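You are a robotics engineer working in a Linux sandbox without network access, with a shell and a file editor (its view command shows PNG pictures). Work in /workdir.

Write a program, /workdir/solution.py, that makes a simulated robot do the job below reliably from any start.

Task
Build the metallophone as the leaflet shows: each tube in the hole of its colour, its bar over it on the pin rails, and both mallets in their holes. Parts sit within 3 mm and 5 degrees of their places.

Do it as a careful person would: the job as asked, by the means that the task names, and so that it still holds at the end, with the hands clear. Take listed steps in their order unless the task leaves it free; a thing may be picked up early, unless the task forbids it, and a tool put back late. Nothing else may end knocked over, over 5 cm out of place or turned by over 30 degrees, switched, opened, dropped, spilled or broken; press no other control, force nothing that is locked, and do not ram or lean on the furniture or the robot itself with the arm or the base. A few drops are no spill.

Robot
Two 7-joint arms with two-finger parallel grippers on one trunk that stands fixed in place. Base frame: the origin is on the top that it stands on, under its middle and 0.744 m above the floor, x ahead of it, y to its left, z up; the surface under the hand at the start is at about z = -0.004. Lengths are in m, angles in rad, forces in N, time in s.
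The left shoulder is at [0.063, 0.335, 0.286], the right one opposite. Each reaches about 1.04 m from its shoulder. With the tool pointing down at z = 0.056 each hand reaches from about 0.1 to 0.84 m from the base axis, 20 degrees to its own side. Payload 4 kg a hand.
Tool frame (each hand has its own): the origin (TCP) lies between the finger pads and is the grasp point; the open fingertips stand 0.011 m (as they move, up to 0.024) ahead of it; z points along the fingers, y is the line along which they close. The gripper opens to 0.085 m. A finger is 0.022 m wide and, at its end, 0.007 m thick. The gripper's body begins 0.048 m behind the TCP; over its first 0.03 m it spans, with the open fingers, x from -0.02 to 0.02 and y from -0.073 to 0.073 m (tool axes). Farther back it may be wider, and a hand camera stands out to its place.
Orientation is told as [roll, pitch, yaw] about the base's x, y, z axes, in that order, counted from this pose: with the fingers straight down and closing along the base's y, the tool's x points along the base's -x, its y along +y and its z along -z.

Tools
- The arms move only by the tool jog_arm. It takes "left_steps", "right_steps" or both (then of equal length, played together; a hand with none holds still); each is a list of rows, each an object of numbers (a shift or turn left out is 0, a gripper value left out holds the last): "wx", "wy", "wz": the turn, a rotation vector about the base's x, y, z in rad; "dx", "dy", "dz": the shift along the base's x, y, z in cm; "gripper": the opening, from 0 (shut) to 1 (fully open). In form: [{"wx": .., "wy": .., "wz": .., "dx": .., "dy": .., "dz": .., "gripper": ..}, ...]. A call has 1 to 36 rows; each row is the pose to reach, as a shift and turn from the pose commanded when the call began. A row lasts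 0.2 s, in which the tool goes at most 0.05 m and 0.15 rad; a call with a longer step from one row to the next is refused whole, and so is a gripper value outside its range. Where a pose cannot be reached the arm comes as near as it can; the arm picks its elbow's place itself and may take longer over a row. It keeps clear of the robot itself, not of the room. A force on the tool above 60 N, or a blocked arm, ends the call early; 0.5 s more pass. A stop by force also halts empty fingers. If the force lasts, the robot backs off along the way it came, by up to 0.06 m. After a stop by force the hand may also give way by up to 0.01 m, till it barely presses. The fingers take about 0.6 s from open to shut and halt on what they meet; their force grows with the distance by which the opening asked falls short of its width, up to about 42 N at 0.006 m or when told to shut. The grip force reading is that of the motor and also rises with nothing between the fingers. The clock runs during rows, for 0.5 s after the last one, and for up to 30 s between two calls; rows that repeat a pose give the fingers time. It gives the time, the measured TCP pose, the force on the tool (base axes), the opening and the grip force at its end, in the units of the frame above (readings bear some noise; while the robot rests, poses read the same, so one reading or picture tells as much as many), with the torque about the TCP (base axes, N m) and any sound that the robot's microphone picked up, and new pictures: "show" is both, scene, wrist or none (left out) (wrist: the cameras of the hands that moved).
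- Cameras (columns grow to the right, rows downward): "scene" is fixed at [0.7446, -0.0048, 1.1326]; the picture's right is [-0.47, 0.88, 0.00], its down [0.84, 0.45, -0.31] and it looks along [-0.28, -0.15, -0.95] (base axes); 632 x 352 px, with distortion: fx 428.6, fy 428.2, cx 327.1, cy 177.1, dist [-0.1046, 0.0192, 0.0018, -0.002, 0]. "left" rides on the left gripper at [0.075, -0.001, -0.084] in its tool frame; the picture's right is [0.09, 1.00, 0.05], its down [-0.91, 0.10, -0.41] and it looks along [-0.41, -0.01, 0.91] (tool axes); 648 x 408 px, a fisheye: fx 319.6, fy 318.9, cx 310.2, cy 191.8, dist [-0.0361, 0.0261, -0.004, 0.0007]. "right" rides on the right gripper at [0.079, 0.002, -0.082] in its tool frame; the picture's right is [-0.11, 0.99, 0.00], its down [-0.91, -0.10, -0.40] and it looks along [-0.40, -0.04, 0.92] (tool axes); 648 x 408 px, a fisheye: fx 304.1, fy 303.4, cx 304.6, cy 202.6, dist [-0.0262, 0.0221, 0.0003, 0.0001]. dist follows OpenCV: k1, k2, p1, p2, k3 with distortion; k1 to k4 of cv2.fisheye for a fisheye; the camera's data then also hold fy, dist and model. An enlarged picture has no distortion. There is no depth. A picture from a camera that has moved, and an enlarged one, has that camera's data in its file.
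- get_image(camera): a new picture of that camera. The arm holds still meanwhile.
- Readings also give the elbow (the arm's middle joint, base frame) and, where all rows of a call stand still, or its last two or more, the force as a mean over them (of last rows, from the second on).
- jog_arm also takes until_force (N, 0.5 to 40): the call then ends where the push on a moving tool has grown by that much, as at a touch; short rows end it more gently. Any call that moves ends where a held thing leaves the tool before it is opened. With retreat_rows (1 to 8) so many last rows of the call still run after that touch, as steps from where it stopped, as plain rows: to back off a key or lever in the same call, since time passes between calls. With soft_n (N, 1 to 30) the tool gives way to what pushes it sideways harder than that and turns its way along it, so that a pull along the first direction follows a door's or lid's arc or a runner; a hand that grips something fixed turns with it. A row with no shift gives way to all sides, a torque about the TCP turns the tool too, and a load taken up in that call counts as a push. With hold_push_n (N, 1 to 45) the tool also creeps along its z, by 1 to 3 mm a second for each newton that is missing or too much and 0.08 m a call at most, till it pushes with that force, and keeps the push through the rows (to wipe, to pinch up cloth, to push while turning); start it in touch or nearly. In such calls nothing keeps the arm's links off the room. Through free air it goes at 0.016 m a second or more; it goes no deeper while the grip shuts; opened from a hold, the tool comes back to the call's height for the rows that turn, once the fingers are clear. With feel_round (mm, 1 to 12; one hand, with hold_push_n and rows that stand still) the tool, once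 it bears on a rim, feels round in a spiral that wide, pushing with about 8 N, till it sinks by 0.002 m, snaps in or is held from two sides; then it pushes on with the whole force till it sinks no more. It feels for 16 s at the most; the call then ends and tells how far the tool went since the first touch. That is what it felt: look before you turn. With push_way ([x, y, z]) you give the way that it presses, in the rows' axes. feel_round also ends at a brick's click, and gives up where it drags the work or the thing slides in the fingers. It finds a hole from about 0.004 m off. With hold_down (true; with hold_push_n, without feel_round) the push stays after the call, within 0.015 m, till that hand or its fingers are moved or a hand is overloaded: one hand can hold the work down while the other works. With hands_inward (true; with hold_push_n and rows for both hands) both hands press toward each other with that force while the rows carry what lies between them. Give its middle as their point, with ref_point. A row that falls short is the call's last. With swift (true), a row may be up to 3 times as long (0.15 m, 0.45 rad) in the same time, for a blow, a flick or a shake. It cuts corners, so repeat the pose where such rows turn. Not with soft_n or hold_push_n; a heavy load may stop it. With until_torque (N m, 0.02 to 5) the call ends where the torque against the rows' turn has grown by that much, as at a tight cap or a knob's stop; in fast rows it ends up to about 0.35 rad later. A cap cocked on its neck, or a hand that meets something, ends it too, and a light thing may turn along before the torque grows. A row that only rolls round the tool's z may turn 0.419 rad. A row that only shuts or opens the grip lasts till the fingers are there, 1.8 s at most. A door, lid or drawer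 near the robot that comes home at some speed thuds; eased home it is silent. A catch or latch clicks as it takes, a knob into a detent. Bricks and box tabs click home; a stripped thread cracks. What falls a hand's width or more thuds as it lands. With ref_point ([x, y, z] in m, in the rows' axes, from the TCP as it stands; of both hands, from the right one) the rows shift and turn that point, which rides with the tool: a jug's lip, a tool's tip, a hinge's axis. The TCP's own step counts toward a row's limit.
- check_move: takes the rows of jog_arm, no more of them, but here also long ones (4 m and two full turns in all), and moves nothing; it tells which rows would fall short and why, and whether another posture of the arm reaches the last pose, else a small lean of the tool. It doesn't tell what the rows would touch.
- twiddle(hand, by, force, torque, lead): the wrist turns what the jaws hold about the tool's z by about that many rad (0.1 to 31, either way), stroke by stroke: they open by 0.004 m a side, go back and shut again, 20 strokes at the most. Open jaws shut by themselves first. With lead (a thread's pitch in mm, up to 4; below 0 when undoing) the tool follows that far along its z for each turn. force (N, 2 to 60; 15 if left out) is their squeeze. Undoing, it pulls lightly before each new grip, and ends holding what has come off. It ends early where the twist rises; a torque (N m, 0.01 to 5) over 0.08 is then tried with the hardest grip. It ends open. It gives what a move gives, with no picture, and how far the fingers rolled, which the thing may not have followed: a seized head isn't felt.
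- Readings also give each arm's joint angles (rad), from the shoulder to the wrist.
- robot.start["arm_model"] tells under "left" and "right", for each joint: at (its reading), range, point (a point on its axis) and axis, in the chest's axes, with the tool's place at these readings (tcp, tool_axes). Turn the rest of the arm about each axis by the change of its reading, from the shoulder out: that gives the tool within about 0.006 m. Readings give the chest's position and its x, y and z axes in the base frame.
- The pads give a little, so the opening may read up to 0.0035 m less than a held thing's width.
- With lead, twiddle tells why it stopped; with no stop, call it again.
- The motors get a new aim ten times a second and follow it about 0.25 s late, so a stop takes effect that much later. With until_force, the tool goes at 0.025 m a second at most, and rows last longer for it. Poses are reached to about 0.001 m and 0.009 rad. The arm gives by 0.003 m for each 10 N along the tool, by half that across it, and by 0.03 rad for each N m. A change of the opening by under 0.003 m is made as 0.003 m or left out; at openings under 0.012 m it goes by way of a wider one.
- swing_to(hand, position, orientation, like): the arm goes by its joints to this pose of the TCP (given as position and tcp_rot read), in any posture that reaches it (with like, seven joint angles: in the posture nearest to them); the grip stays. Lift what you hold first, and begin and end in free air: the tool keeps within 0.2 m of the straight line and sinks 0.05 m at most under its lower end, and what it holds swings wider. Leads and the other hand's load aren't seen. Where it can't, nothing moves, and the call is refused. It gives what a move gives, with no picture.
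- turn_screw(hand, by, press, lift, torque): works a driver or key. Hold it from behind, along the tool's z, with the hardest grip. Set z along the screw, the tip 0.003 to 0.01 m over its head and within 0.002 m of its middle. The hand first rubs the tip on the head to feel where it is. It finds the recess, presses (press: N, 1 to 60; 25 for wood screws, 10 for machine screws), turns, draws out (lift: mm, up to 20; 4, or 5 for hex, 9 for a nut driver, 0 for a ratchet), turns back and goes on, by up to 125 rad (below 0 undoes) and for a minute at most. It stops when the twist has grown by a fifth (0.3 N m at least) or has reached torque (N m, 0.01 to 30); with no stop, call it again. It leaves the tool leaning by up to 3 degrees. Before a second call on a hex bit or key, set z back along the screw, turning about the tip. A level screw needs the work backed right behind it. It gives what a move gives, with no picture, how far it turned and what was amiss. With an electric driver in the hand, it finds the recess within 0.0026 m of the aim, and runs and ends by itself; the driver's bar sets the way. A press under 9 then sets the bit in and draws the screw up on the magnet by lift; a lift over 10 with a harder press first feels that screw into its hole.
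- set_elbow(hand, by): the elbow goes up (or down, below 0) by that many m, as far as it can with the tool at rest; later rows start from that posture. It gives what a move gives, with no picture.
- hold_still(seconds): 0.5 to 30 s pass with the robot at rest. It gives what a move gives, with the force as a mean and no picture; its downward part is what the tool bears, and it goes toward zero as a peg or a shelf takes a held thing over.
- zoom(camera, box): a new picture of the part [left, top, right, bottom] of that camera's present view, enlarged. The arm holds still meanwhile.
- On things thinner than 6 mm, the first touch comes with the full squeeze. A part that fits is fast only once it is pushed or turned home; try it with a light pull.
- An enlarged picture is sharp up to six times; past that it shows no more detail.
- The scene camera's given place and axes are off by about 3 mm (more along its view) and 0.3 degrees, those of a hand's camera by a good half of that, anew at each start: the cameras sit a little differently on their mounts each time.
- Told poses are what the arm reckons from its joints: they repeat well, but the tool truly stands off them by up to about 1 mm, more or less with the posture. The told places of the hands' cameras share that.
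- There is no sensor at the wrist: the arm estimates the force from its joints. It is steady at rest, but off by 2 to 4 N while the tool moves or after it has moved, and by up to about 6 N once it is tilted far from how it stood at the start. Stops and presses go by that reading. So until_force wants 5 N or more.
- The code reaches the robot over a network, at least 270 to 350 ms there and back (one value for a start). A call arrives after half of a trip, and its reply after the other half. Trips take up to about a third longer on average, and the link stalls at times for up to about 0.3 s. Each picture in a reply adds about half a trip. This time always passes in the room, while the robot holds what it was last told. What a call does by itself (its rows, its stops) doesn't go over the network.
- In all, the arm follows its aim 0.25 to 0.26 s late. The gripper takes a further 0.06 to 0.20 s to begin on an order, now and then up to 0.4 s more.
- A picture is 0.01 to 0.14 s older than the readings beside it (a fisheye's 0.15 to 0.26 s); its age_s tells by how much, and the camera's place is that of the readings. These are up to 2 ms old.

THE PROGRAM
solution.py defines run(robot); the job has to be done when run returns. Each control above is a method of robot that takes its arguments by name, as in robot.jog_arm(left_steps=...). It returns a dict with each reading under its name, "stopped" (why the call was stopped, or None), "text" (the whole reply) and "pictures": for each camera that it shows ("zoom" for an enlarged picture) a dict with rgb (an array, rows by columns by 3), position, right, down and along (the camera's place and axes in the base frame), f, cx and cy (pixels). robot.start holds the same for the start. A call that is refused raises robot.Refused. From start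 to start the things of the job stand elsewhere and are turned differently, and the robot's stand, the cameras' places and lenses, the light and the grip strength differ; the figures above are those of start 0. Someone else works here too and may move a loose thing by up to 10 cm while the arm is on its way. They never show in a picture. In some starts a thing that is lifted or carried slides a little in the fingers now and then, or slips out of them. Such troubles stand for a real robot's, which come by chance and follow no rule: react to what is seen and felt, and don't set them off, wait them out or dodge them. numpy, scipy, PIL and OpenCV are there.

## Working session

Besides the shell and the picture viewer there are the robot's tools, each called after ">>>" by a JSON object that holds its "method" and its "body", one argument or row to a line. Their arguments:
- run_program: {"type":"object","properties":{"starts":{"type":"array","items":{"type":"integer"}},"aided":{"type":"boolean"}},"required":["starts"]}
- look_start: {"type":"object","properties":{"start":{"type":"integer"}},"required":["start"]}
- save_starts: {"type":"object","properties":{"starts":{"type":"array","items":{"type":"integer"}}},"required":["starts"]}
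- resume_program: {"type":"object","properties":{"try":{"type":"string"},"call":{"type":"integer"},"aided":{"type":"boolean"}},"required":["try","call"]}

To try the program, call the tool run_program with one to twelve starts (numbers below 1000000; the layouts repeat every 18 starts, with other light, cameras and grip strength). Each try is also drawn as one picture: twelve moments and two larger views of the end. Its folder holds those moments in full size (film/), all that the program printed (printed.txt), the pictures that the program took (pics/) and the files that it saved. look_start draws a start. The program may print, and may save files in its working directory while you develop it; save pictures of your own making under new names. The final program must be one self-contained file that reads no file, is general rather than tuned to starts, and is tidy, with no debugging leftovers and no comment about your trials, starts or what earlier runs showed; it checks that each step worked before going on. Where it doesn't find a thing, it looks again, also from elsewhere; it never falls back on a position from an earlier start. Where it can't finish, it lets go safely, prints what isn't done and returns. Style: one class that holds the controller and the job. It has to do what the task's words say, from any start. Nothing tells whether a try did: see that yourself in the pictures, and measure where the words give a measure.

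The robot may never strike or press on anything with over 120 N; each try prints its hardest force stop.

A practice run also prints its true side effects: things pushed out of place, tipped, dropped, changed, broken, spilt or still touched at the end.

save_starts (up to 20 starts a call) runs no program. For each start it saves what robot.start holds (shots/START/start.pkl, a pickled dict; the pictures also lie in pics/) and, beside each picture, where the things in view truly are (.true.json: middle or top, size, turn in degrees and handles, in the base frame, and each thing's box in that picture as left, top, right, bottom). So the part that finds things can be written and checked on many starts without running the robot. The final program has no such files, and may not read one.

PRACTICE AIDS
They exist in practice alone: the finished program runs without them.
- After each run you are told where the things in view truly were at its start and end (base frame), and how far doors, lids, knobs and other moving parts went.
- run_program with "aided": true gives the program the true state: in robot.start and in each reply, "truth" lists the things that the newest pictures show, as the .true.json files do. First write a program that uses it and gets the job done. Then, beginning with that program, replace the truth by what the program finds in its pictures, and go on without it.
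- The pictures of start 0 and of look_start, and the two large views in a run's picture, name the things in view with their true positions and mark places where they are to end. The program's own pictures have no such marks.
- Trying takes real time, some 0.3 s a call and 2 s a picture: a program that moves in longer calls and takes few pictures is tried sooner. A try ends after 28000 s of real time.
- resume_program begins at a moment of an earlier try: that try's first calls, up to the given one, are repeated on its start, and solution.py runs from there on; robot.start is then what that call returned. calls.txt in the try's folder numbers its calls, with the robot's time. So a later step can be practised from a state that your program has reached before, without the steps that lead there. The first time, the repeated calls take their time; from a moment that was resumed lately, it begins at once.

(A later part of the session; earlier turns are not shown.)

```bash
cd /workdir && wc -l src/*.py && cat dev/mk.sh && cat src/g_survey.py
```

```text
    65 src/a_head.py
   172 src/b_geometry.py
   213 src/c_shapes.py
   186 src/d_vision.py
   195 src/e_search.py
   299 src/f_arms.py
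   360 src/g_survey.py
   165 src/h_plan.py
   389 src/i_work.py
     4 src/z_tail.py
  2048 total
#!/bin/bash
# mk.sh [final | drop "do,do" "drop,drop"]: put the sources together into solution.py
cd /workdir
if [ "$1" = final ]; then cat src/*.py | grep -v '#DEV' > solution.py
elif [ "$1" = drop ]; then (cat src/*.py dev/rec.py dev/drop.py; echo "_DO = '$2'.split(','); _DROP = '$3'.split(',')") > solution.py
else cat src/*.py dev/rec.py > solution.py; fi
cat src/*.py > dev/sol.py
python3 -m py_compile solution.py && wc -l solution.py
    # ------------------------------------------------------------ finding the things

    @staticmethod
    def ring_colours(views, shape, pose):
        colours = np.hstack([colours_at(view, shape, pose).reshape(8, -1, 3) for view in views])
        return np.ma.median(np.ma.masked_invalid(colours), 1).filled(0)

    def frame_in(self, view):
        """Search one picture for the frame. Gives the score, pose and size of the best match."""
        best = (-1, None, None)
        for size in (0.94, 0.98, 1.02, 1.06):
            shape = frame_shape(size)
            rings = Record(**{**vars(shape), "drawn": []})
            rows = search([view], rings, (place((0.45, 0, 0)), 0.35, 0.5), [FRAME_HEIGHT * size - 0.005],
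                          yaws=np.arange(0, np.pi, 0.04), count=2)
            for (_, row), holes_off, flip in product(rows, range(-2, 3), (0, np.pi)):
                pose = row @ place((holes_off * HOLE_PITCH * size, 0, 0), (0, 0, flip))
                score, pose = best_of([view], shape, pose, slides(0.003, 0.0015, 0.02, 0.01), slack=0.002)
                seen = self.ring_colours([view], shape, pose)
                score = (score + np.mean([likeness(*pair) for pair in zip(seen, COLOURS.values())])) / 2
                if score > best[0]:
                    best = (score, pose, size)
        return best

    def find_frame(self):
        """Look for the frame with a hand's camera: where the fixed camera suggests, then elsewhere."""
        suggested = self.frame_in(self.overview())[1][:3, 3]
        for spot in (suggested, *lattice([0.45], [-0.15, 0.15, -0.4, 0.4], [FRAME_HEIGHT])):
            hand = self.hands_near(spot)[0]
            self.visit(hand, self.viewing_pose(hand, spot, np.clip(self.twist(hand), -2.3, 2.3)))
            score, pose, size = self.frame_in(self.look(hand))
            print('frame',hand,score,pose[:3,3],size)#DEV
            if score > 0.42:
                self.size, self.frame = size, Record(shape=frame_shape(size), pose=pose)
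                return True
        return False

    def shift_frame(self, pose):
        for part in self.parts:
            if part.seated:
                part.pose = pose @ inv(self.frame.pose) @ part.pose
        self.frame.pose = pose

    def level_frame(self):
        """The frame's pose without the small errors of height and tilt that the last picture left in it."""
        pose = self.frame.pose
        return place((*pose[:2, 3], self.table + FRAME_HEIGHT * self.size), UP * bearing(pose[:3, 0]))

    def assembly(self, parts):
        """The frame, the rim of its top face and some of the parts that sit on it, as one shape."""
        shape = self.frame.shape
        seated = [solid(carry(part.seat, one.points)) for part in parts for one in part.shape.drawn]
        return make_shape(1, shape.drawn + seated, shape.marks + [shape.drawn[0].points[4:]])

    def follow_frame(self, views):
        """Find the frame, with what sits on it, after it may have been moved."""
        whole = self.assembly([part for part in self.parts if part.seated and part.kind != "mallet"])
        guesses = [old := self.level_frame()]
        for rise in (0, 0.015):
            (_, pose), = search(views, whole, (old, 0.14, 0.14), [old[2, 3] + rise], yaws=spread(0.7, 0.02), count=1)
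            guesses.append(best_of(views, whole, nudge(pose, -UP * rise), slides(0.012, 0.002, 0.02, 0.01),
                                   slack=0.002, spacing=0.008)[1])
        poses = [fit(views, whole, guess, LEVEL, reach=0.003, spacing=0.003) for guess in guesses]
        score, pose = max(((agreement(views, whole, [pose])[0], pose) for pose in poses), key=first_item)
        self.note('!! follow', score, gap(old, pose))#DEV
        if score > 0.3:
            self.shift_frame(pose)

    def hands_near(self, spot):
        return sorted(HANDS, key=lambda hand: norm(self.arms[hand].shoulder - spot))

    def fly_over(self, closely=False):
        """Pictures of the whole table from both hands and the fixed camera, and enlarged ones of the frame."""
        wide, close = [], []
        middle = self.frame.pose[:3, 3]
        ends = carry(self.frame.pose, np.array([[0.33, 0, -0.08], [-0.33, 0, -0.08]]))
        corners = carry(self.frame.pose, self.frame.shape.drawn[0].points)
        for hand in self.hands_near(middle):
            end, way = ends[np.argmax(ends[:, 1] * self.arms[hand].shoulder[1])], np.sign(self.twist(hand))
            for target, twist, lean in ((end, 2.3, 0), (middle, 2.3, 0.4), (middle, 0.8, -0.3), (end, -0.6, 0),
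                                        (middle, -0.8, 0), (middle, -2.3, 0)):
                self.visit(hand, self.viewing_pose(hand, target, way * twist, lean))
                wide.append(self.look(hand))
                if closely:
                    close.append(self.look(hand, corners))
        wide.append(self.overview())
        return wide, close + [self.look("scene", corners)] if closely else []

    def calibrate(self, views):
        """Work out the frame's pose and size, and how the cameras truly sit, from views of the frame."""
        shape, rough = self.frame.shape, self.frame.pose
        spots = lattice(HOLES_X, [-0.05, 0.05], [0]) * self.size
        sightings = []
        for view in map(self.corrected, views):
            _, pose = best_of([view], shape, rough, slides(0.014, 0.002, 0.01, 0.01, 0.012), slack=0.002, spacing=0.008)
            pose = fit([view], shape, pose, np.diag([0.005] * 3 + [0.004, 0.004, 0.02]), reach=0.0025)
            print(view.camera,agreement([view], shape, [pose]),pose[:3,3]-rough[:3,3])#DEV
            if agreement([view], shape, [pose])[0] > 0.4:
                shown = in_sight(view, carry(pose, spots))
                sightings.append((view, spots[shown], carry(inv(view.pose) @ pose, spots[shown])))
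            view.fields.clear()

        def unpacked(unknowns):
            errors = {name: place(*(six.reshape(2, 3) * MOUNT_ERRORS[name in HANDS]))
                      for name, six in zip(self.cameras, unknowns[5:].reshape(-1, 6))}
            return nudge(rough, unknowns[:3] / 1000, UP * unknowns[3] / 1000), 1 + unknowns[4] / 1000, errors

        def misses(unknowns):
            pose, growth, errors = unpacked(unknowns)
            out = [unknowns[5:]]
            for view, points, seen in sightings:
                expected = carry(inv(view.told @ errors[view.camera]) @ pose, points * growth)
                out.append((unit(expected) * norm(seen, axis=1)[:, None] - seen).ravel() / 0.0008)
            return np.concatenate(out)

        pose, growth, errors = unpacked(least_squares(misses, np.zeros(5 + 6 * len(self.cameras)), loss="soft_l1").x)
        self.size *= growth
        self.frame = Record(shape=frame_shape(self.size), pose=pose, home=pose[:3, 3])
        self.table = pose[2, 3] - FRAME_HEIGHT * self.size
        for name, camera in self.cameras.items():
            camera.error = errors[name]
        return all(sum(view.camera == hand for view, _, _ in sightings) >= 3 for hand in HANDS)

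    def balance_colours(self, views):
        """Take each camera's colour cast from the rings on the frame."""
        for name, camera in self.cameras.items():
            own = [self.corrected(view) for view in views if view.camera == name]
            seen = self.ring_colours(own, self.frame.shape, self.frame.pose)
            if seen.any(1).all():
                camera.balance *= np.mean(list(COLOURS.values()), 0) / seen.mean(0)
        for view in views:
            self.corrected(view)

    def find_leaflet(self, views):
        """The leaflet is the tallest thing to keep clear of. Any straight edge behind the frame may be its foot."""
        edge = make_shape(1, [], [rectangle(0.2, 0.0005)], level=0.002)
        behind = (self.frame.pose @ place((0, 0.22, 0)), 0.7, 0.2)
        edges = search(views, edge, behind, [self.table], yaws=spread(0.6, 0.02), others=self.bodies(), count=16)
        along, tried = lattice(spread(0.12, 0.006), spread(0.004, 0.004), [0]), []
        for (_, foot), size in product(edges, 1 + spread(0.12, 0.02)):
            changes = np.pad(along @ foot[:3, :3].T, ((0, 0), (0, 3)))
            tried.append((*best_of(views, leaflet_shape(size), foot, changes, slack=0.003, spacing=0.03), size))
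        best = 0.3
        for _, pose, size in sorted(tried, key=lambda one: -one[0])[:6]:
            shape = leaflet_shape(size)
            pose = fit(views, shape, pose, LEVEL, reach=0.006, spacing=0.01)
            score = agreement(views, shape, [pose], self.bodies(self.leaflet), 0.001, 0.01)[0]
            if score > best:
                best, self.leaflet = score, Record(shape=shape, pose=pose)
        if self.leaflet: print('leaflet',best,self.leaflet.shape.level/.13,(inv(self.frame.pose)@self.leaflet.pose)[:3,3],gap(self.frame.pose,self.leaflet.pose)[1])#DEV

    def evidence(self, views, part, pose, credit=0.0):
        """How well the pictures show the part at a pose (0 to 1), by its edges and its colour, or else a credit."""
        others, alike, weight = self.bodies(part), credit, 1.0
        rivals = COLOURS.values() if part.colour in COLOURS.values() else [part.colour]
        for view in views:
            colours = colours_at(view, part.shape, pose, others)
            colours = colours[np.isfinite(colours[:, 0])]
            if len(colours):
                trust = len(colours) * sharpness(view, pose)
                own, *each = (likeness(np.median(colours, 0), colour) for colour in (part.colour, *rivals))
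                alike, weight = alike + trust * own * own / max(each), weight + trust
        edges = completeness(views, part.shape, pose, 2 if part.round else 0, others)
        self.dbg=(round(edges,2),round(alike/weight,2))#DEV
        return np.cbrt(edges ** 2 * alike / weight)

    def sightings(self, views, part, rest, area, floors=(0,), count=4):
        """Poses, well apart, at which the part may rest in an area, on the table or so high over it.

        Of a fallen mallet only the head is searched for; its shaft is left pointing up.
        """
        shape, attitude, kept = part.shape, nudge(rest, -rest[:3, 3]), []
        if part.kind == "mallet" and rest[2, 2] < 0.9:
            shape, attitude = shape.head, place(turn=(np.pi, 0, 0))
        upright, radius = abs(attitude[2, 2]) > 0.9, norm(carry(attitude, part.skin)[:, :2], axis=1).max()
        yaws = [0] if part.round and upright else np.arange(0, np.pi * (2 - upright), 0.005 / radius)
        for _, pose in search(views, shape, area, np.add(floors, self.table + rest[2, 3]), part.colour,
                              attitude, yaws, self.bodies(part), 3 * count):
            if all(norm(gap(pose, other)[0][:2]) > 0.015 for other in kept) and self.plausibility(part, pose) > 0.02:
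                kept.append(pose)
        return kept[:count]

    def plausibility(self, part, pose):
        """From 1 down to 0 as the part would sink into the table or another thing, save into the frame's holes."""
        core = np.vstack([part.core, part.shape.solids[0].points])
        core, radii = carry(pose, core), -clearance(core, 0, [(part.shape.solids, np.eye(4))])
        frame, *others = [(solids[:1], at) for solids, at in self.bodies(part)] + self.ground[:1]
        holes = carry(self.frame.pose, np.mean(self.frame.shape.marks, 1))
        outside = norm(core[:, None, :2] - holes[:, :2], axis=2).min(1) > 0.013 * self.size
        depth = min(*clearance(core, radii, others), *clearance(core, radii, [frame])[outside], 0)
        return 1 / (1 + (depth / 0.004) ** 6)

    def find_parts(self, views):
        """Share out what the pictures show among the laid-out parts, so that no two claim the same thing."""
        found, spots, claims = [], [], {}
        for row, part in enumerate(self.parts):
            for pose in self.sightings(views, part, part.laid_out, (self.frame.pose, 0.65, 0.35)):
                pose = fit(views, part.shape, pose, LEVEL, self.bodies(), 0.003, 0.002)
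                found.append((self.evidence(views, part, pose), row, letter_upright(views, part, pose)))
        for score, row, pose in sorted(found, key=lambda one: -one[0]):
            core = carry(pose, self.parts[row].skin * 0.6)
            if score > FAINT and clearance(core, 0, self.bodies()).min() > 0:
                same = [spot for spot, body in enumerate(spots) if clearance(core, 0, [body]).min() < 0]
                claims.setdefault((row, same[0] if same else len(spots)), (score, pose))
                spots += [] if same else [(self.parts[row].shape.solids, pose)]
        scores = np.zeros((len(self.parts), len(spots)))
        for cell, (score, _) in claims.items():
            scores[cell] = score
        self.scores=scores#DEV
        for cell in zip(*linear_sum_assignment(-scores ** 3)):
            if cell in claims:
                self.parts[cell[0]].score, self.parts[cell[0]].pose = claims[cell]
        print('   found', [round(float(p.score),2) for p in self.parts])#DEV

    def settle(self, views, part, guess):
        """The evidence and the pose of a part that lies anyhow, about as guessed or pointing another way.

        A bar's roll shows poorly, so it is taken to be none unless the pictures speak against that.
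        """
        def detail(view):
            return sharpness(view, guess) * len(outline(view, part.shape, guess, others, 0.01)[0])

        def rated(pose):
            return self.evidence(views, part, pose) * self.plausibility(part, pose), pose

        def refined(pose):
            _, pose = explore(sharpest[:5], part.shape, pose, in_axes(pose, part.unrest), others)
            sunk = self.table - carry(pose, part.shape.solids[0].points)[:, 2].min()
            return rated(fit(sharpest[:5], part.shape, nudge(pose, UP * sunk), LEVEL, others) if sunk > 0.002 else pose)

        middle, others = carry(guess, part.skin).mean(0), self.bodies(part)
        sharpest, guesses = sorted(views, key=detail, reverse=True), [guess]
        if part.kind == "mallet" and guess[2, 2] < 0.7:
            guesses.append(follow_shaft(sharpest[:8], part.shape, guess[:3, 3], others))
        elif abs(guess[2, 2]) < 0.7:
            guesses.append(place(middle, UP * np.pi) @ place(-middle) @ guess)
        score, pose = max(map(refined, guesses), key=first_item)
        if part.kind == "tube" and 0.2 < score < CLEAR:
            score, pose = max((score, pose), *map(refined, tumble(sharpest[:5], part, pose, others)), key=first_item)
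        if part.kind == "bar" and abs(pose[2, 1]) < 0.3:
            flat = pose @ place(turn=(-pose[2, 1], 0, 0))
            flat = fit(sharpest[:5], part.shape, flat, in_axes(flat, ASKEW * [1, 1, 1, 0.1, 1, 1]), others)
            score, pose = max((score - 0.012, pose), rated(flat), key=first_item)
        return score, letter_upright(views, part, pose)

    def relocate(self, views, part):
        """Search the pictures for a part that fell or was moved: first near its last place, at later tries all over."""
        frame, near = self.level_frame(), part.last_seen is not None and part.searches < 3
        table = (place((*part.last_seen[:2], 0)), 0.35, 0.35) if near else (frame, 0.8, 0.5)
        levels = ((table, [0]), ((frame, 0.2, 0.1), FRAME_HEIGHT * self.size + np.arange(0, 0.04, 0.008)),
                  (table, [0.006, 0.012, 0.018, 0.025]))
        rounds = [(part.laid_out, table)] * (part.kind in ("bar", "mallet"))
        rounds += [(rest, *level) for level in levels for rest in part.rests]
        best = (FAINT, part.pose)
        for guesses in chain((self.sightings(views, part, *where) for where in rounds), [self.free_seats(part)]):
            for guess in guesses:
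                score, pose = self.settle(views, part, guess)
                doubts = sum(norm(pose[:3, 3] - spot) < 0.008 for spot in part.doubted)
                print('   maybe %.2f' % score, [float(x) for x in self.dbg], doubts, pose[:3, 3].round(3), pose[2, 2].round(2))#DEV
                best = max(best, (score * 0.8 ** doubts, pose), key=first_item)
            if best[0] > CLEAR:
                break
        part.score, part.pose = best
        print('   found', part.name, round(part.score, 2), None if part.pose is None else (part.pose[:3, 3], part.pose[2, :3]))#DEV

    def look_around(self):
        """Look the whole table over again, and find what has been moved or is lost."""
        views, _ = self.fly_over()
        for middle in lattice([-0.5, 0, 0.5], [-0.17, 0.1, 0.37], [-FRAME_HEIGHT]):
            views.append(self.look("scene", carry(self.frame.pose, rectangle(0.25, 0.135, middle))))
        self.follow_frame(views)
        loose = [part for part in self.parts if not part.seated]
        if any(part.pose is None and part.searches > 1 for part in loose):
            views += self.peer_at(carry(self.frame.pose, BENEATH * self.size))
        self.keep('around', views)#DEV
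        for part in sorted(loose, key=lambda part: (part.pose is None, part.searches)):
            if part.pose is not None:
                if self.evidence(views, part, part.pose) > 0.85 * part.score:
                    continue
                part.last_seen = part.pose[:3, 3]
                score, pose = self.settle(views, part, part.pose)
                self.note('moved? ' + part.name, score, gap(part.pose, pose))#DEV
                if score > SURE:
                    part.score, part.pose, part.disturbed = score, pose, True
                    continue
            part.disturbed = True
            self.relocate(views, part)

    def close_ups(self, parts):
        """Enlarged pictures of some parts from three sides, by the nearer hand if it can get there."""
        spots = np.vstack([carry(part.pose, part.skin) for part in parts])
        middle, views = spots.mean(0), []
        hands = self.hands_near(middle)
        for twist in np.array([2.0, 0.0, -2.0]) * np.sign(self.twist(hands[0])):
            hand = next((hand for hand in hands if self.visit(hand, self.viewing_pose(hand, middle, twist))), hands[0])
            views.append(self.look(hand, np.vstack([spots, circle(0.08, middle)])))
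        return views

    def peer_at(self, points, part=None):
        """Enlarged pictures of some covered points, from low down and from the sides on which least is in the way."""
        middle, bodies, options, views = points.mean(0), self.bodies(part) + self.furniture, [], []
        for hand, twist, stance in product(HANDS, spread(2.6, 0.2), ((0.85, 0.13), (0.6, 0.24))):
            tool = self.viewing_pose(hand, middle, twist, *stance)
            if self.strain(hand, tool, HOVER) < np.inf and self.room(hand, [tool], FULL_OPENING)[0] > 0.02:
                eye = carry(tool, self.cameras[hand].mount[:3, 3])
                options.append((hidden(points, eye, bodies).mean(), hand, tool, eye))
        for _, hand, tool, eye in sorted(options, key=first_item):
            if len(views) < 4 and all(norm(eye - view.pose[:3, 3]) > 0.15 for view in views) and self.visit(hand, tool):
                views.append(self.look(hand, np.vstack([points, circle(0.08, middle)])))
        return views

    def examine(self, part):
        """Make sure from close by what a disturbed part is and how it lies; it may even have fallen into its seat."""
        views, skin = self.close_ups([part]), carry(part.pose, part.skin)
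        if hidden(skin, skin[0] + 10 * UP, self.bodies(part)).mean() > 0.5:
            views += self.peer_at(skin, part)
        self.keep('examine ' + part.name, views); old = part.pose#DEV
        score, part.pose = self.settle(views, part, part.pose)
        self.note('examine', score, gap(old, part.pose)); self.show(views[-1], 'examine')#DEV
        self.confirm(part, score > (SURE if part.searches < 2 else FAINT), "what was taken for it is something else")
        self.judge(views, part, SURE)

    @staticmethod
    def confirm(part, condition, trouble):
        """Unless the condition holds, the part is not as it was thought to be, and has to be looked for."""
        if not condition:
            part.last_seen, part.pose = part.pose[:3, 3], None
            part.doubted.append(part.last_seen)
            raise Mishap(trouble)

    def furnish(self):
        """The table, the racks under the bars, the block that holds the mallets, and the area that the kit takes up."""
        found = [part for part in self.parts if part.pose is not None]
        bars = [part.pose for part in found if part.kind == "bar"]
        heads = [part.pose[:2, 3] for part in found if part.kind == "mallet"]
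        rack = [block(0.07, 0.04, 0, RACK_FLOOR)]
        rack += [block(0.025, 0.04, 0, RACK_HEIGHT, (x, 0)) for x in (-0.046, 0.046)]
        self.ground = [([block(2, 2, -0.1, 0)], place(UP * self.table))]
        self.ground += [(rack, nudge(pose, UP * (self.table - pose[2, 3]))) for pose in bars]
        if heads:
            stand = place((*np.mean(heads, 0), self.table), UP * bearing(heads[-1] - heads[0]))
            self.furniture.append(([block(0.06, 0.031, 0, 0.042 * self.size)], stand))
        corners = np.vstack([carry(pose, solids[0].points) for solids, pose in self.bodies(self.leaflet)]) * [1, 1, 0]
        self.work_area = [solid(np.vstack([corners - UP, corners + UP]))], np.eye(4)

    def survey(self):
        """Find the frame, calibrate the cameras on it and find all other things. Gives whether that worked."""
        if not self.find_frame():
            return False
        wide, close = self.fly_over(closely=True)
        if not all(self.calibrate(close) for _ in range(2)):
            return False
        del close
        self.balance_colours(wide)
        self.find_leaflet(wide)
        self.parts = make_parts(self.size)
        self.find_parts(wide)
        self.furnish()
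        return True
```

```bash
cd /workdir && cat src/i_work.py src/z_tail.py
```

```text
    # ------------------------------------------------------------ measuring from close by

    def measure_loose(self, view, part):
        """Correct the pose of a part that the hand stands over."""
        others, pose = self.bodies(part), part.pose
        _, pose = best_of([view], part.shape, pose, slides(0.005, 0.001), others, 0.0007)
        if not part.round:
            lengthwise = np.outer(spread(0.1, 0.001), np.r_[pose[:3, 0], 0, 0, 0])
            _, pose = best_of([view], part.shape, pose, lengthwise, others, 0.0007, 0.002)
        freedom = ASKEW / 2 if part.disturbed else LEVEL + np.diag([0, 0, 0, 0.03, 0.03, 0]) * (part.kind == "mallet")
        poses = [explore([view], part.shape, guess, freedom, others, 0.6)[1] for guess in (part.pose, pose)]
        scores = [self.evidence([view], part, pose, credit=0.5) - norm(gap(part.pose, pose)[0]) for pose in poses]
        score, pose = max(zip(scores, poses), key=first_item)
        self.note('pick', score, gap(part.pose, pose)); self.show(view, 'pick')#DEV
        self.confirm(part, score > 0.35, "it is no longer where it was seen")
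        part.pose = letter_upright([view], part, pose)

    def measure_lean(self):
        """Find how the held mallet leans between the fingers, which only the end of its shaft tells.

        The hand holds that end before several backgrounds: it alone keeps its place by the tool.
        Where it is behind the mallet's head or out of the hand camera's view, the fixed camera looks.
        """
        hand, part, views = self.held.hand, self.held.part, []
        start, pose = self.aim[hand], inv(self.held.grip)
        tip, span = carry(start @ pose, part.shape.tips[0]), np.vstack([part.skin, circle(0.05, part.shape.tips[0])])
        shows = pose[0, 2] < 0.43 and project(self.camera_now(hand), tip)[1] > 35
        camera = self.held.camera = hand if shows else "scene"
        ray = unit(tip - self.camera_now(camera).pose[:3, 3])
        for background in carry(self.frame.pose, BACKGROUNDS * self.size):
            back = (self.frame.pose[2, 3] + 0.05 - background[2]) / ray[2]
            self.travel(hand, self.within_reach(hand, nudge(start, background + ray * back - tip), 0.005))
            self.check_grip()
            view = self.look(camera, carry(self.tool(hand) @ pose, span))
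            view.pose = inv(self.tool(hand)) @ view.pose
            views.append(view)
        pose = lean_in(views, part.shape, pose, 0.015 * (shows and not self.held.by_shaft))
        self.note('leaned', 0, gap(inv(self.held.grip), pose)); part.pose = pose; [self.show(v, 'lean') for v in views]#DEV
        self.held.grip = inv(pose)

    def measure_held(self, view):
        """The tool's pose on the held part, which may have slid in the fingers. A mallet's tip keeps its line."""
        part, others = self.held.part, self.bodies(self.held.part, built=[True])
        tool = view.told @ inv(self.cameras[view.camera].mount)
        expected = tool @ inv(self.held.grip)
        freedom = in_axes(expected, ABOUT_TIP) if part.kind == "mallet" else in_axes(tool, self.held.play)
        score, pose = explore([view], part.shape, expected, freedom, others)
        self.note('held', score, [c @ tool[:3, :3] for c in gap(expected, pose)]); part.pose = pose; self.show(view, 'held')#DEV
        self.held.tries += 2 * (score < 0.35)
        require(score > 0.35, "it does not show clearly in the fingers")
        part.pose = pose
        return inv(pose) @ tool

    def measure_frame(self, views):
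        """Correct the pose of the frame with its rails. Gives whether the pictures show it about where it was."""
        rails = [part for part in self.parts if part.seated and part.kind == "rail"]
        shape, others = self.assembly(rails), self.bodies(self.frame, *rails)
        pose = fit(views, shape, self.level_frame(), STEADY, others, 0.003)
        score, pose = explore(views, shape, pose, STEADY, others, 0.68)
        self.note('frame', score, gap(self.frame.pose, pose))#DEV
        if score > 0.4:
            self.shift_frame(pose)
        return score > 0.4

    def look_at_work(self, camera, part, seat):
        """An enlarged picture of the part and of the frame round its seat."""
        if self.held:
            part.pose = self.tool(self.held.hand) @ inv(self.held.grip)
        around = carry(self.frame.pose, circle(0.06, (*seat[:2, 3], 0)))
        return self.look(camera, np.vstack([carry(part.pose, part.skin), around]))

    def judge(self, views, part, least=CLEAR):
        """Measure a part on the frame, and note whether it sits in its place with at least so much evidence."""
        pose = part.pose = fit(views, part.shape, part.pose, ASKEW, self.bodies(part), 0.003)
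        part.score, bearings = self.evidence(views, part, pose), part.shape.tips + UP * part.shape.entry * part.round
        seat = min(self.free_seats(part), key=lambda seat: norm(gap(seat, pose)[0]))
        off = min((carry(pose, bearings) - carry(seat, bearings)[::way] for way in (1, -1)), key=norm)
        part.seat = inv(self.frame.pose) @ seat
        print('   judge %s off %.1f %.2f z %.1f tilt %.3f' % (part.name, norm(off[:, :2], axis=1).max() * 1000, part.score, off[:, 2].max() * 1000, np.arccos(pose[2, 2])))#DEV
        part.seated = bool(part.score > least and norm(off[:, :2], axis=1).max() < 0.003
                           and abs(off[:, 2]).max() < 0.004 and pose[2, 2] > np.cos(0.06))
        return part.seated

    def inspect(self, parts):
        """Look closely whether the parts sit in their places, and find out how those lie that don't."""
        views = self.close_ups(parts)
        if not self.measure_frame(views):
            self.look_around()
        for part in parts:
            if not self.judge(views, part):
                self.keep('inspect ' + part.name, views)#DEV
                part.disturbed, part.last_seen = True, part.pose[:3, 3]
                _, part.pose = self.settle(views, part, part.pose)
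                self.show(views[-1], 'inspect')#DEV
                if not self.judge(views, part, FAINT) and part.score < SURE:
                    part.pose = None

    # ------------------------------------------------------------ handling a part

    def check_grip(self):
        hand, part = self.held.hand, self.held.part
        if self.opening(hand) < self.held.opening / 2:
            part.last_seen, part.pose, self.held = self.tool(hand)[:3, 3], None, None
            part.searches = 0
            raise Mishap("it slipped out of the fingers")

    def approach(self, way, rise, opening=None):
        """Bring the hand to that far over a grasp or a release. One that it can't get to is not chosen again."""
        self.park(other_than(way.hand))
        arrived = self.travel(way.hand, nudge(way.tool, UP * rise), opening, [way.tool])
        if self.held:
            self.check_grip()
        if not arrived:
            self.unreached.append((way.hand, way.tool))
            if not self.held:
                self.park(way.hand)
            raise Mishap("the arm could not get there")

    def straighten(self):
        """Set the held mallet upright if it leans in one of the frame's holes, where it would jam."""
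        pose = self.held.part.pose
        for shift, _ in (gap(pose, seat) for seat in self.free_seats(self.held.part)):
            if norm(shift) < 0.015:
                upright = nudge(pose, shift * [1, 1, 0], np.cross(pose[:3, 2], UP))
                self.move(self.held.hand, [upright @ self.held.grip], step=0.002, until_force=TOUCH / 2)

    def lift(self):
        """Draw the held part straight up till it is clear of holes, pins and its neighbours. Leave one that sticks."""
        hand, part = self.held.hand, self.held.part
        start, idle, rises = self.aim[hand], self.readings[hand + "_force"][2], np.arange(0.02, 0.14, 0.005)
        part.pose = start @ inv(self.held.grip)
        skin = carry(part.pose, part.skin) + rises[:, None, None] * UP
        room = clearance(skin, 0, self.bodies(part) + self.furniture, 0.008).min(1)
        top = nudge(start, UP * rises[np.argmax(room > room.max() - 0.001)])
        for _ in range(4):
            self.move(hand, [top], step=0.01, until_force=TOUCH / 2)
            self.check_grip()
            if self.readings[hand + "_force"][2] < min(idle, 0) - 5:
                break
            if not self.readings["stopped"]:
                return
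        self.move(hand, [start], until_force=TOUCH)
        self.let_go()
        raise Mishap("it is stuck")

    def pick(self, grasp):
        hand, part, grip = grasp.hand, grasp.part, inv(grasp.part.pose) @ grasp.tool
        self.approach(grasp, HOVER, grasp.opening)
        self.measure_loose(self.look(hand, carry(part.pose, part.skin * 1.3)), part)
        tool = part.pose @ grip
        shift, turn = gap(grasp.tool, tool)
        require(norm(shift) < 0.008 and norm(turn) < 0.15, "it lies otherwise than was thought")
        self.move(hand, [nudge(tool, UP * HOVER / 2), tool], until_force=TOUCH)
        arrived = norm(gap(tool, self.tool(hand))[0]) < 0.003
        if arrived:
            self.set_fingers(hand, 0)
        self.note('closed', (self.opening(hand) - grasp.width) * 1000, gap(tool, self.tool(hand)))#DEV
        if not arrived or abs(self.opening(hand) - grasp.width) > 0.005:
            self.set_fingers(hand, grasp.opening)
            self.move(hand, [nudge(tool, UP * HOVER)])
            self.unreached.append((hand, tool))
            self.confirm(part, False, "the fingers did not close on it")
        self.held = Record(hand=hand, part=part, grip=grip_on(part, tool), width=grasp.width, spots=grasp.spots,
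                           play=IN_HAND + np.diag([0, 0, 0, 0.2 * abs(tool[2, 1]), 0, 0]),
                           by_shaft=part.kind == "mallet" and grasp.width < HEAD_RADII[0],
                           opening=self.opening(hand), camera=hand, tries=0)
        if part.kind == "mallet":
            self.straighten()
        self.lift()

    def line_up(self, seat, lead):
        """By sight, bring the held part's tips just over their hole or pins, plus a sideways lead."""
        def misses(tool):
            return carry(tool @ inv(self.held.grip), part.shape.tips) - carry(ready, part.shape.tips)

        hand, part = self.held.hand, self.held.part
        for turn in range(4):
            view = self.look_at_work(hand, part, seat)
            self.held.grip = self.measure_held(view)
            if not self.measure_frame([view if self.held.camera == hand else self.look_at_work("scene", part, seat)]):
                self.move(hand, [self.within_reach(hand, nudge(self.aim[hand], UP * 0.08))])
                self.follow_frame([self.look(hand), self.look("scene")])
                raise Mishap("the frame is no longer where it was seen")
            ready = nudge(self.frame.pose @ seat, UP * (part.shape.entry + 0.003) + lead)
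            wanted = ready @ self.held.grip
            if turn and (abs(misses(self.tool(hand))) < [0.0007, 0.0007, 0.002]).all():
                return
            require(norm(gap(self.tool(hand), wanted)[1]) < 0.1, "it has turned in the fingers")
            for gain in (1, 0.6, 0.6, 0.6, 0.6, 0.6, 0.6):
                aim = nudge(self.aim[hand], *(gain * change for change in gap(self.tool(hand), wanted)))
                self.move(hand, [aim], step=0.004, rest=1, until_force=TOUCH)
                self.check_grip()
                print('   miss', (misses(self.tool(hand)) * 1000).round(1).tolist())#DEV
                if norm(misses(self.tool(hand))[:, :2], axis=1).max() < 0.0005:
                    break

    def lower(self, seat, drop):
        """Lower the lined-up part to drop over its seat, in stages so short that it can't slide far in the fingers."""
        def binds(depth, wiggle=0.0):
            pose = nudge(aim, -UP * depth) @ inv(self.held.grip)
            twist = wiggle / max(norm(part.shape.tips[0, :2]), 0.01)
            poses = [nudge(pose, wiggle * way, UP * twist * way[0]) for way in circle(1, corners=6) if wiggle] * 2
            arrived = self.move(hand, [one @ self.held.grip for one in (*poses, pose)],
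                                step=0.004 if depth < whole else 0.002, until_force=TOUCH)
            self.check_grip()
            lag, push = self.tool(hand)[2, 3] - top[2, 3] + depth, self.readings[hand + "_force"][2] - idle
            print('   sink %.1f%s lag %.1f force %.1f' % (depth * 1000, ' wiggle' * bool(wiggle), lag * 1000, self.readings[hand + "_force"][2] - idle))#DEV
            return not arrived or push + max(lag / GIVE, 2) > 8

        hand, part = self.held.hand, self.held.part
        aim, top, idle = self.aim[hand], self.tool(hand), self.readings[hand + "_force"][2]
        goal = self.frame.pose @ seat
        whole = gap(goal @ self.held.grip, top)[0][2] - drop
        first = min(whole, 0.011)
        missed = binds(first - 0.004)
        stuck = missed or binds(first)
        grip = self.measure_held(self.look_at_work(hand, part, seat))
        tips = carry(part.pose, part.shape.tips) - carry(goal, part.shape.tips) - UP * part.shape.entry
        print('   entered', (tips * 1000).round(1).tolist())#DEV
        if missed or -tips[:, 2].max() < min(whole - 0.005, 0.0035) or norm(tips[:, :2], axis=1).max() > 0.005:
            self.held.grip = grip
            raise Mishap("it did not go in")
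        for depth in np.linspace(first, whole, 1 + int(np.ceil((whole - first) / 0.015)))[not stuck:]:
            if binds(depth) and (depth < whole or drop > 0.002) and binds(depth, 0.001) and binds(depth, 0.002):
                break

    def let_go(self):
        """Open the fingers a little and draw them away: upwards, or back from a mallet's shaft."""
        hand, by_shaft, self.held = self.held.hand, self.held.by_shaft, None
        away = -0.04 * self.aim[hand][:3, 2] if by_shaft else 0.03 * UP
        self.set_fingers(hand, self.opening(hand) + 0.006)
        self.move(hand, [nudge(self.aim[hand], away)], step=0.015, rest=1)

    def bring_over_seat(self):
        """Choose how the held part is to be seated, and take it there."""
        release = cheapest(self.releases(self.held))
        require(release, "it cannot be seated as it is held")
        self.approach(release, self.held.part.shape.entry + 0.015)
        return release

    def deliver(self):
        """One try at seating the held part. Later tries aim a little to one side or another."""
        hand, part = self.held.hand, self.held.part
        self.held.tries += 1
        release = self.bring_over_seat()
        if part.kind == "mallet":
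            self.measure_lean()
            release = self.bring_over_seat()
        seat = inv(self.frame.pose) @ release.tool @ inv(self.held.grip)
        try:
            self.line_up(seat, release.tool[:3, :2] @ LEADS[(self.held.tries - 1) % len(LEADS)] * [1, 1, 0])
            sag = max(gap(self.frame.pose @ seat @ self.held.grip, release.tool)[0][2] + 0.001, 0)
            self.lower(seat, max(min(release.drop + sag * (release.drop > 0), part.shape.drop), release.drop))
        except Mishap:
            if self.held:
                self.lift()
            raise
        self.let_go()
        part.pose = self.frame.pose @ seat
        views = [self.look_at_work(hand, part, seat)]
        self.show(views[0], 'seated')#DEV
        if not (self.measure_frame(views) and self.judge(views, part)):
            self.inspect([part])
        require(part.seated, "it does not sit in its place")

    def put_down(self):
        """Set the held part down at one of the spots meant for it. Should that fail, any free spot will do."""
        hand, part = self.held.hand, self.held.part
        try:
            release = cheapest(self.releases(self.held, self.held.spots))
            require(release, "there is no place to set it down")
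            self.approach(release, HOVER)
        except Mishap:
            if self.held:
                self.held.spots = self.held.spots + self.free_spots(part, part.rests[-1])[:40]
            raise
        self.move(hand, [nudge(release.tool, UP * release.drop)], step=0.003, until_force=TOUCH / 2)
        part.pose, part.disturbed = release.tool @ inv(self.held.grip), True
        self.let_go()

    def abandon(self):
        """If a hand still holds a part, lower it gently till it rests on something, and let go."""
        if self.held:
            hand, self.held.part.pose = self.held.hand, None
            self.move(hand, [nudge(self.aim[hand], -UP * 0.5)], step=0.005, until_force=TOUCH / 2)
            self.let_go()

    def shove_frame(self, shift):
        """Push the frame along the table, unless that would run it into something other than a loose rail."""
        plate, *others = self.frame.shape.solids
        rim = carry(self.frame.pose, np.vstack([along_loop(plate.points[4:], 0.01)[0], *(one.points for one in others)]))
        obstacles = self.bodies(*(part for part in self.parts if part.kind == "rail"), built=[False]) + self.furniture
        shove = cheapest(self.shoves(shift))
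        print('  !! shove', shift, shove and (shove.hand, shove.tool[:3, 2]), clearance(rim + shift, 0, obstacles).min())#DEV
        if shove and clearance(rim + shift, 0, obstacles).min() > 0.003:
            hand, play = shove.hand, 0.005 * unit(shift)
            if self.visit(hand, nudge(shove.tool, UP * HOVER), SHUT):
                self.move(hand, [shove.tool, nudge(shove.tool, shift + play)], step=0.004, until_force=1.5 * TOUCH)
                self.shift_frame(nudge(self.frame.pose, (gap(shove.tool, self.tool(hand))[0] - play) * [1, 1, 0]))
                self.move(hand, [nudge(self.aim[hand], UP * rise - play) for rise in (0, HOVER)], step=0.01)

    def uncover(self, part):
        """If the part is under the frame, push the frame a little way off it."""
        frame = self.level_frame()
        along, across, up = carry(inv(frame) @ part.pose, part.skin.mean(0))
        shift = -0.04 * np.sign(across) * frame[:3, 1]
        if abs(along) < 0.15 and abs(across) < 0.11 and up < 0 and norm(frame[:3, 3] + shift - self.frame.home) < 0.1:
            self.shove_frame(shift)

    def restore_frame(self):
        """Push the frame back to where it stood, if it has been moved."""
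        for _ in range(3):
            across = self.level_frame()[:3, 1]
            off = (self.frame.home - self.frame.pose[:3, 3]) @ across
            if abs(off) > 0.025:
                self.shove_frame(off * across)
                self.look_around()

    def fetch(self, part):
        """Take the part so that it can be seated. If no such grasp is to be had, take it to lay it out better."""
        if part.pose is None:
            part.searches += 1
            self.look_around()
            require(part.pose is not None, "it is nowhere to be seen")
        if part.disturbed:
            self.examine(part)
        if not part.seated:
            grasp = self.choose_grasp(part)
            print(part.name, grasp and grasp.hand, self.readings['clock'], len(self.robot.log), grasp and (len(grasp.spots), round(float(grasp.width),3), round(float(grasp.tool[2,2]),2)))#DEV
            if not grasp or grasp.spots: self.keep('relay ' + part.name, [])#DEV
            if not grasp:
                part.last_seen = part.pose[:3, 3]
                if part.searches > 2:
                    self.uncover(part)
                part.pose = None
                raise Mishap("neither hand can take it")
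            self.pick(grasp)

    # ------------------------------------------------------------ the job

    def install(self, part):
        """Work on one part till it sits in its place or the tries are used up. The hands end empty."""
        self.unreached, last_search = [], part.searches + 2
        for steps_left in reversed(range(30)):
            try:
                if not self.held:
                    if part.seated or steps_left < 5 or part.pose is None and part.searches >= last_search:
                        break
                    self.fetch(part)
                elif self.held.spots:
                    self.put_down()
                elif self.held.tries >= (16 if part.kind == "mallet" else 6) or steps_left < 4:
                    self.held.spots = self.stopovers(part, part.rests[0]) or self.free_spots(part, part.rests[0])
                else:
                    self.deliver()
            except (Mishap, self.robot.Refused) as mishap:
                print(f"{part.name}: {mishap}")
                print('  !! mishap at', len(self.robot.log))#DEV
        self.abandon()

    def take_step(self, parts):
        """Seat the parts of one of the leaflet's steps, of two like ones the handier first. Gives whether all sit.

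        A part that can't be had is tried again once its neighbours are out of the way.
        """
        for _ in range(4):
            for part in sorted(parts, key=self.effort) if len(parts[0].seats) > 1 else parts:
                self.install(part)
            if any(part.seated for part in parts):
                self.inspect([part for part in parts if part.seated])
            if all(part.seated for part in parts):
                break
        self.restore_frame()
        return all(part.seated for part in parts)

    def build(self):
        """Do the whole job. Whatever stops it, the hands end empty and clear."""
        try:
            require(self.survey() or self.survey(), "the frame was not found")
            queue = iter(self.parts)
            for count in PARTS_A_STEP:
                require(self.take_step(list(islice(queue, count))), "a step of the leaflet could not be finished")
            print("The metallophone is built.")
        except Exception as trouble:
            self.abandon()
            missing = ", ".join(part.name for part in self.parts if not part.seated)
            print(f"Not done: {trouble}. Not in place: {missing if self.parts else 'all parts'}.")
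        for hand in HANDS:
            self.park(hand)


def run(robot):
    MetallophoneBuilder(robot).build()
```

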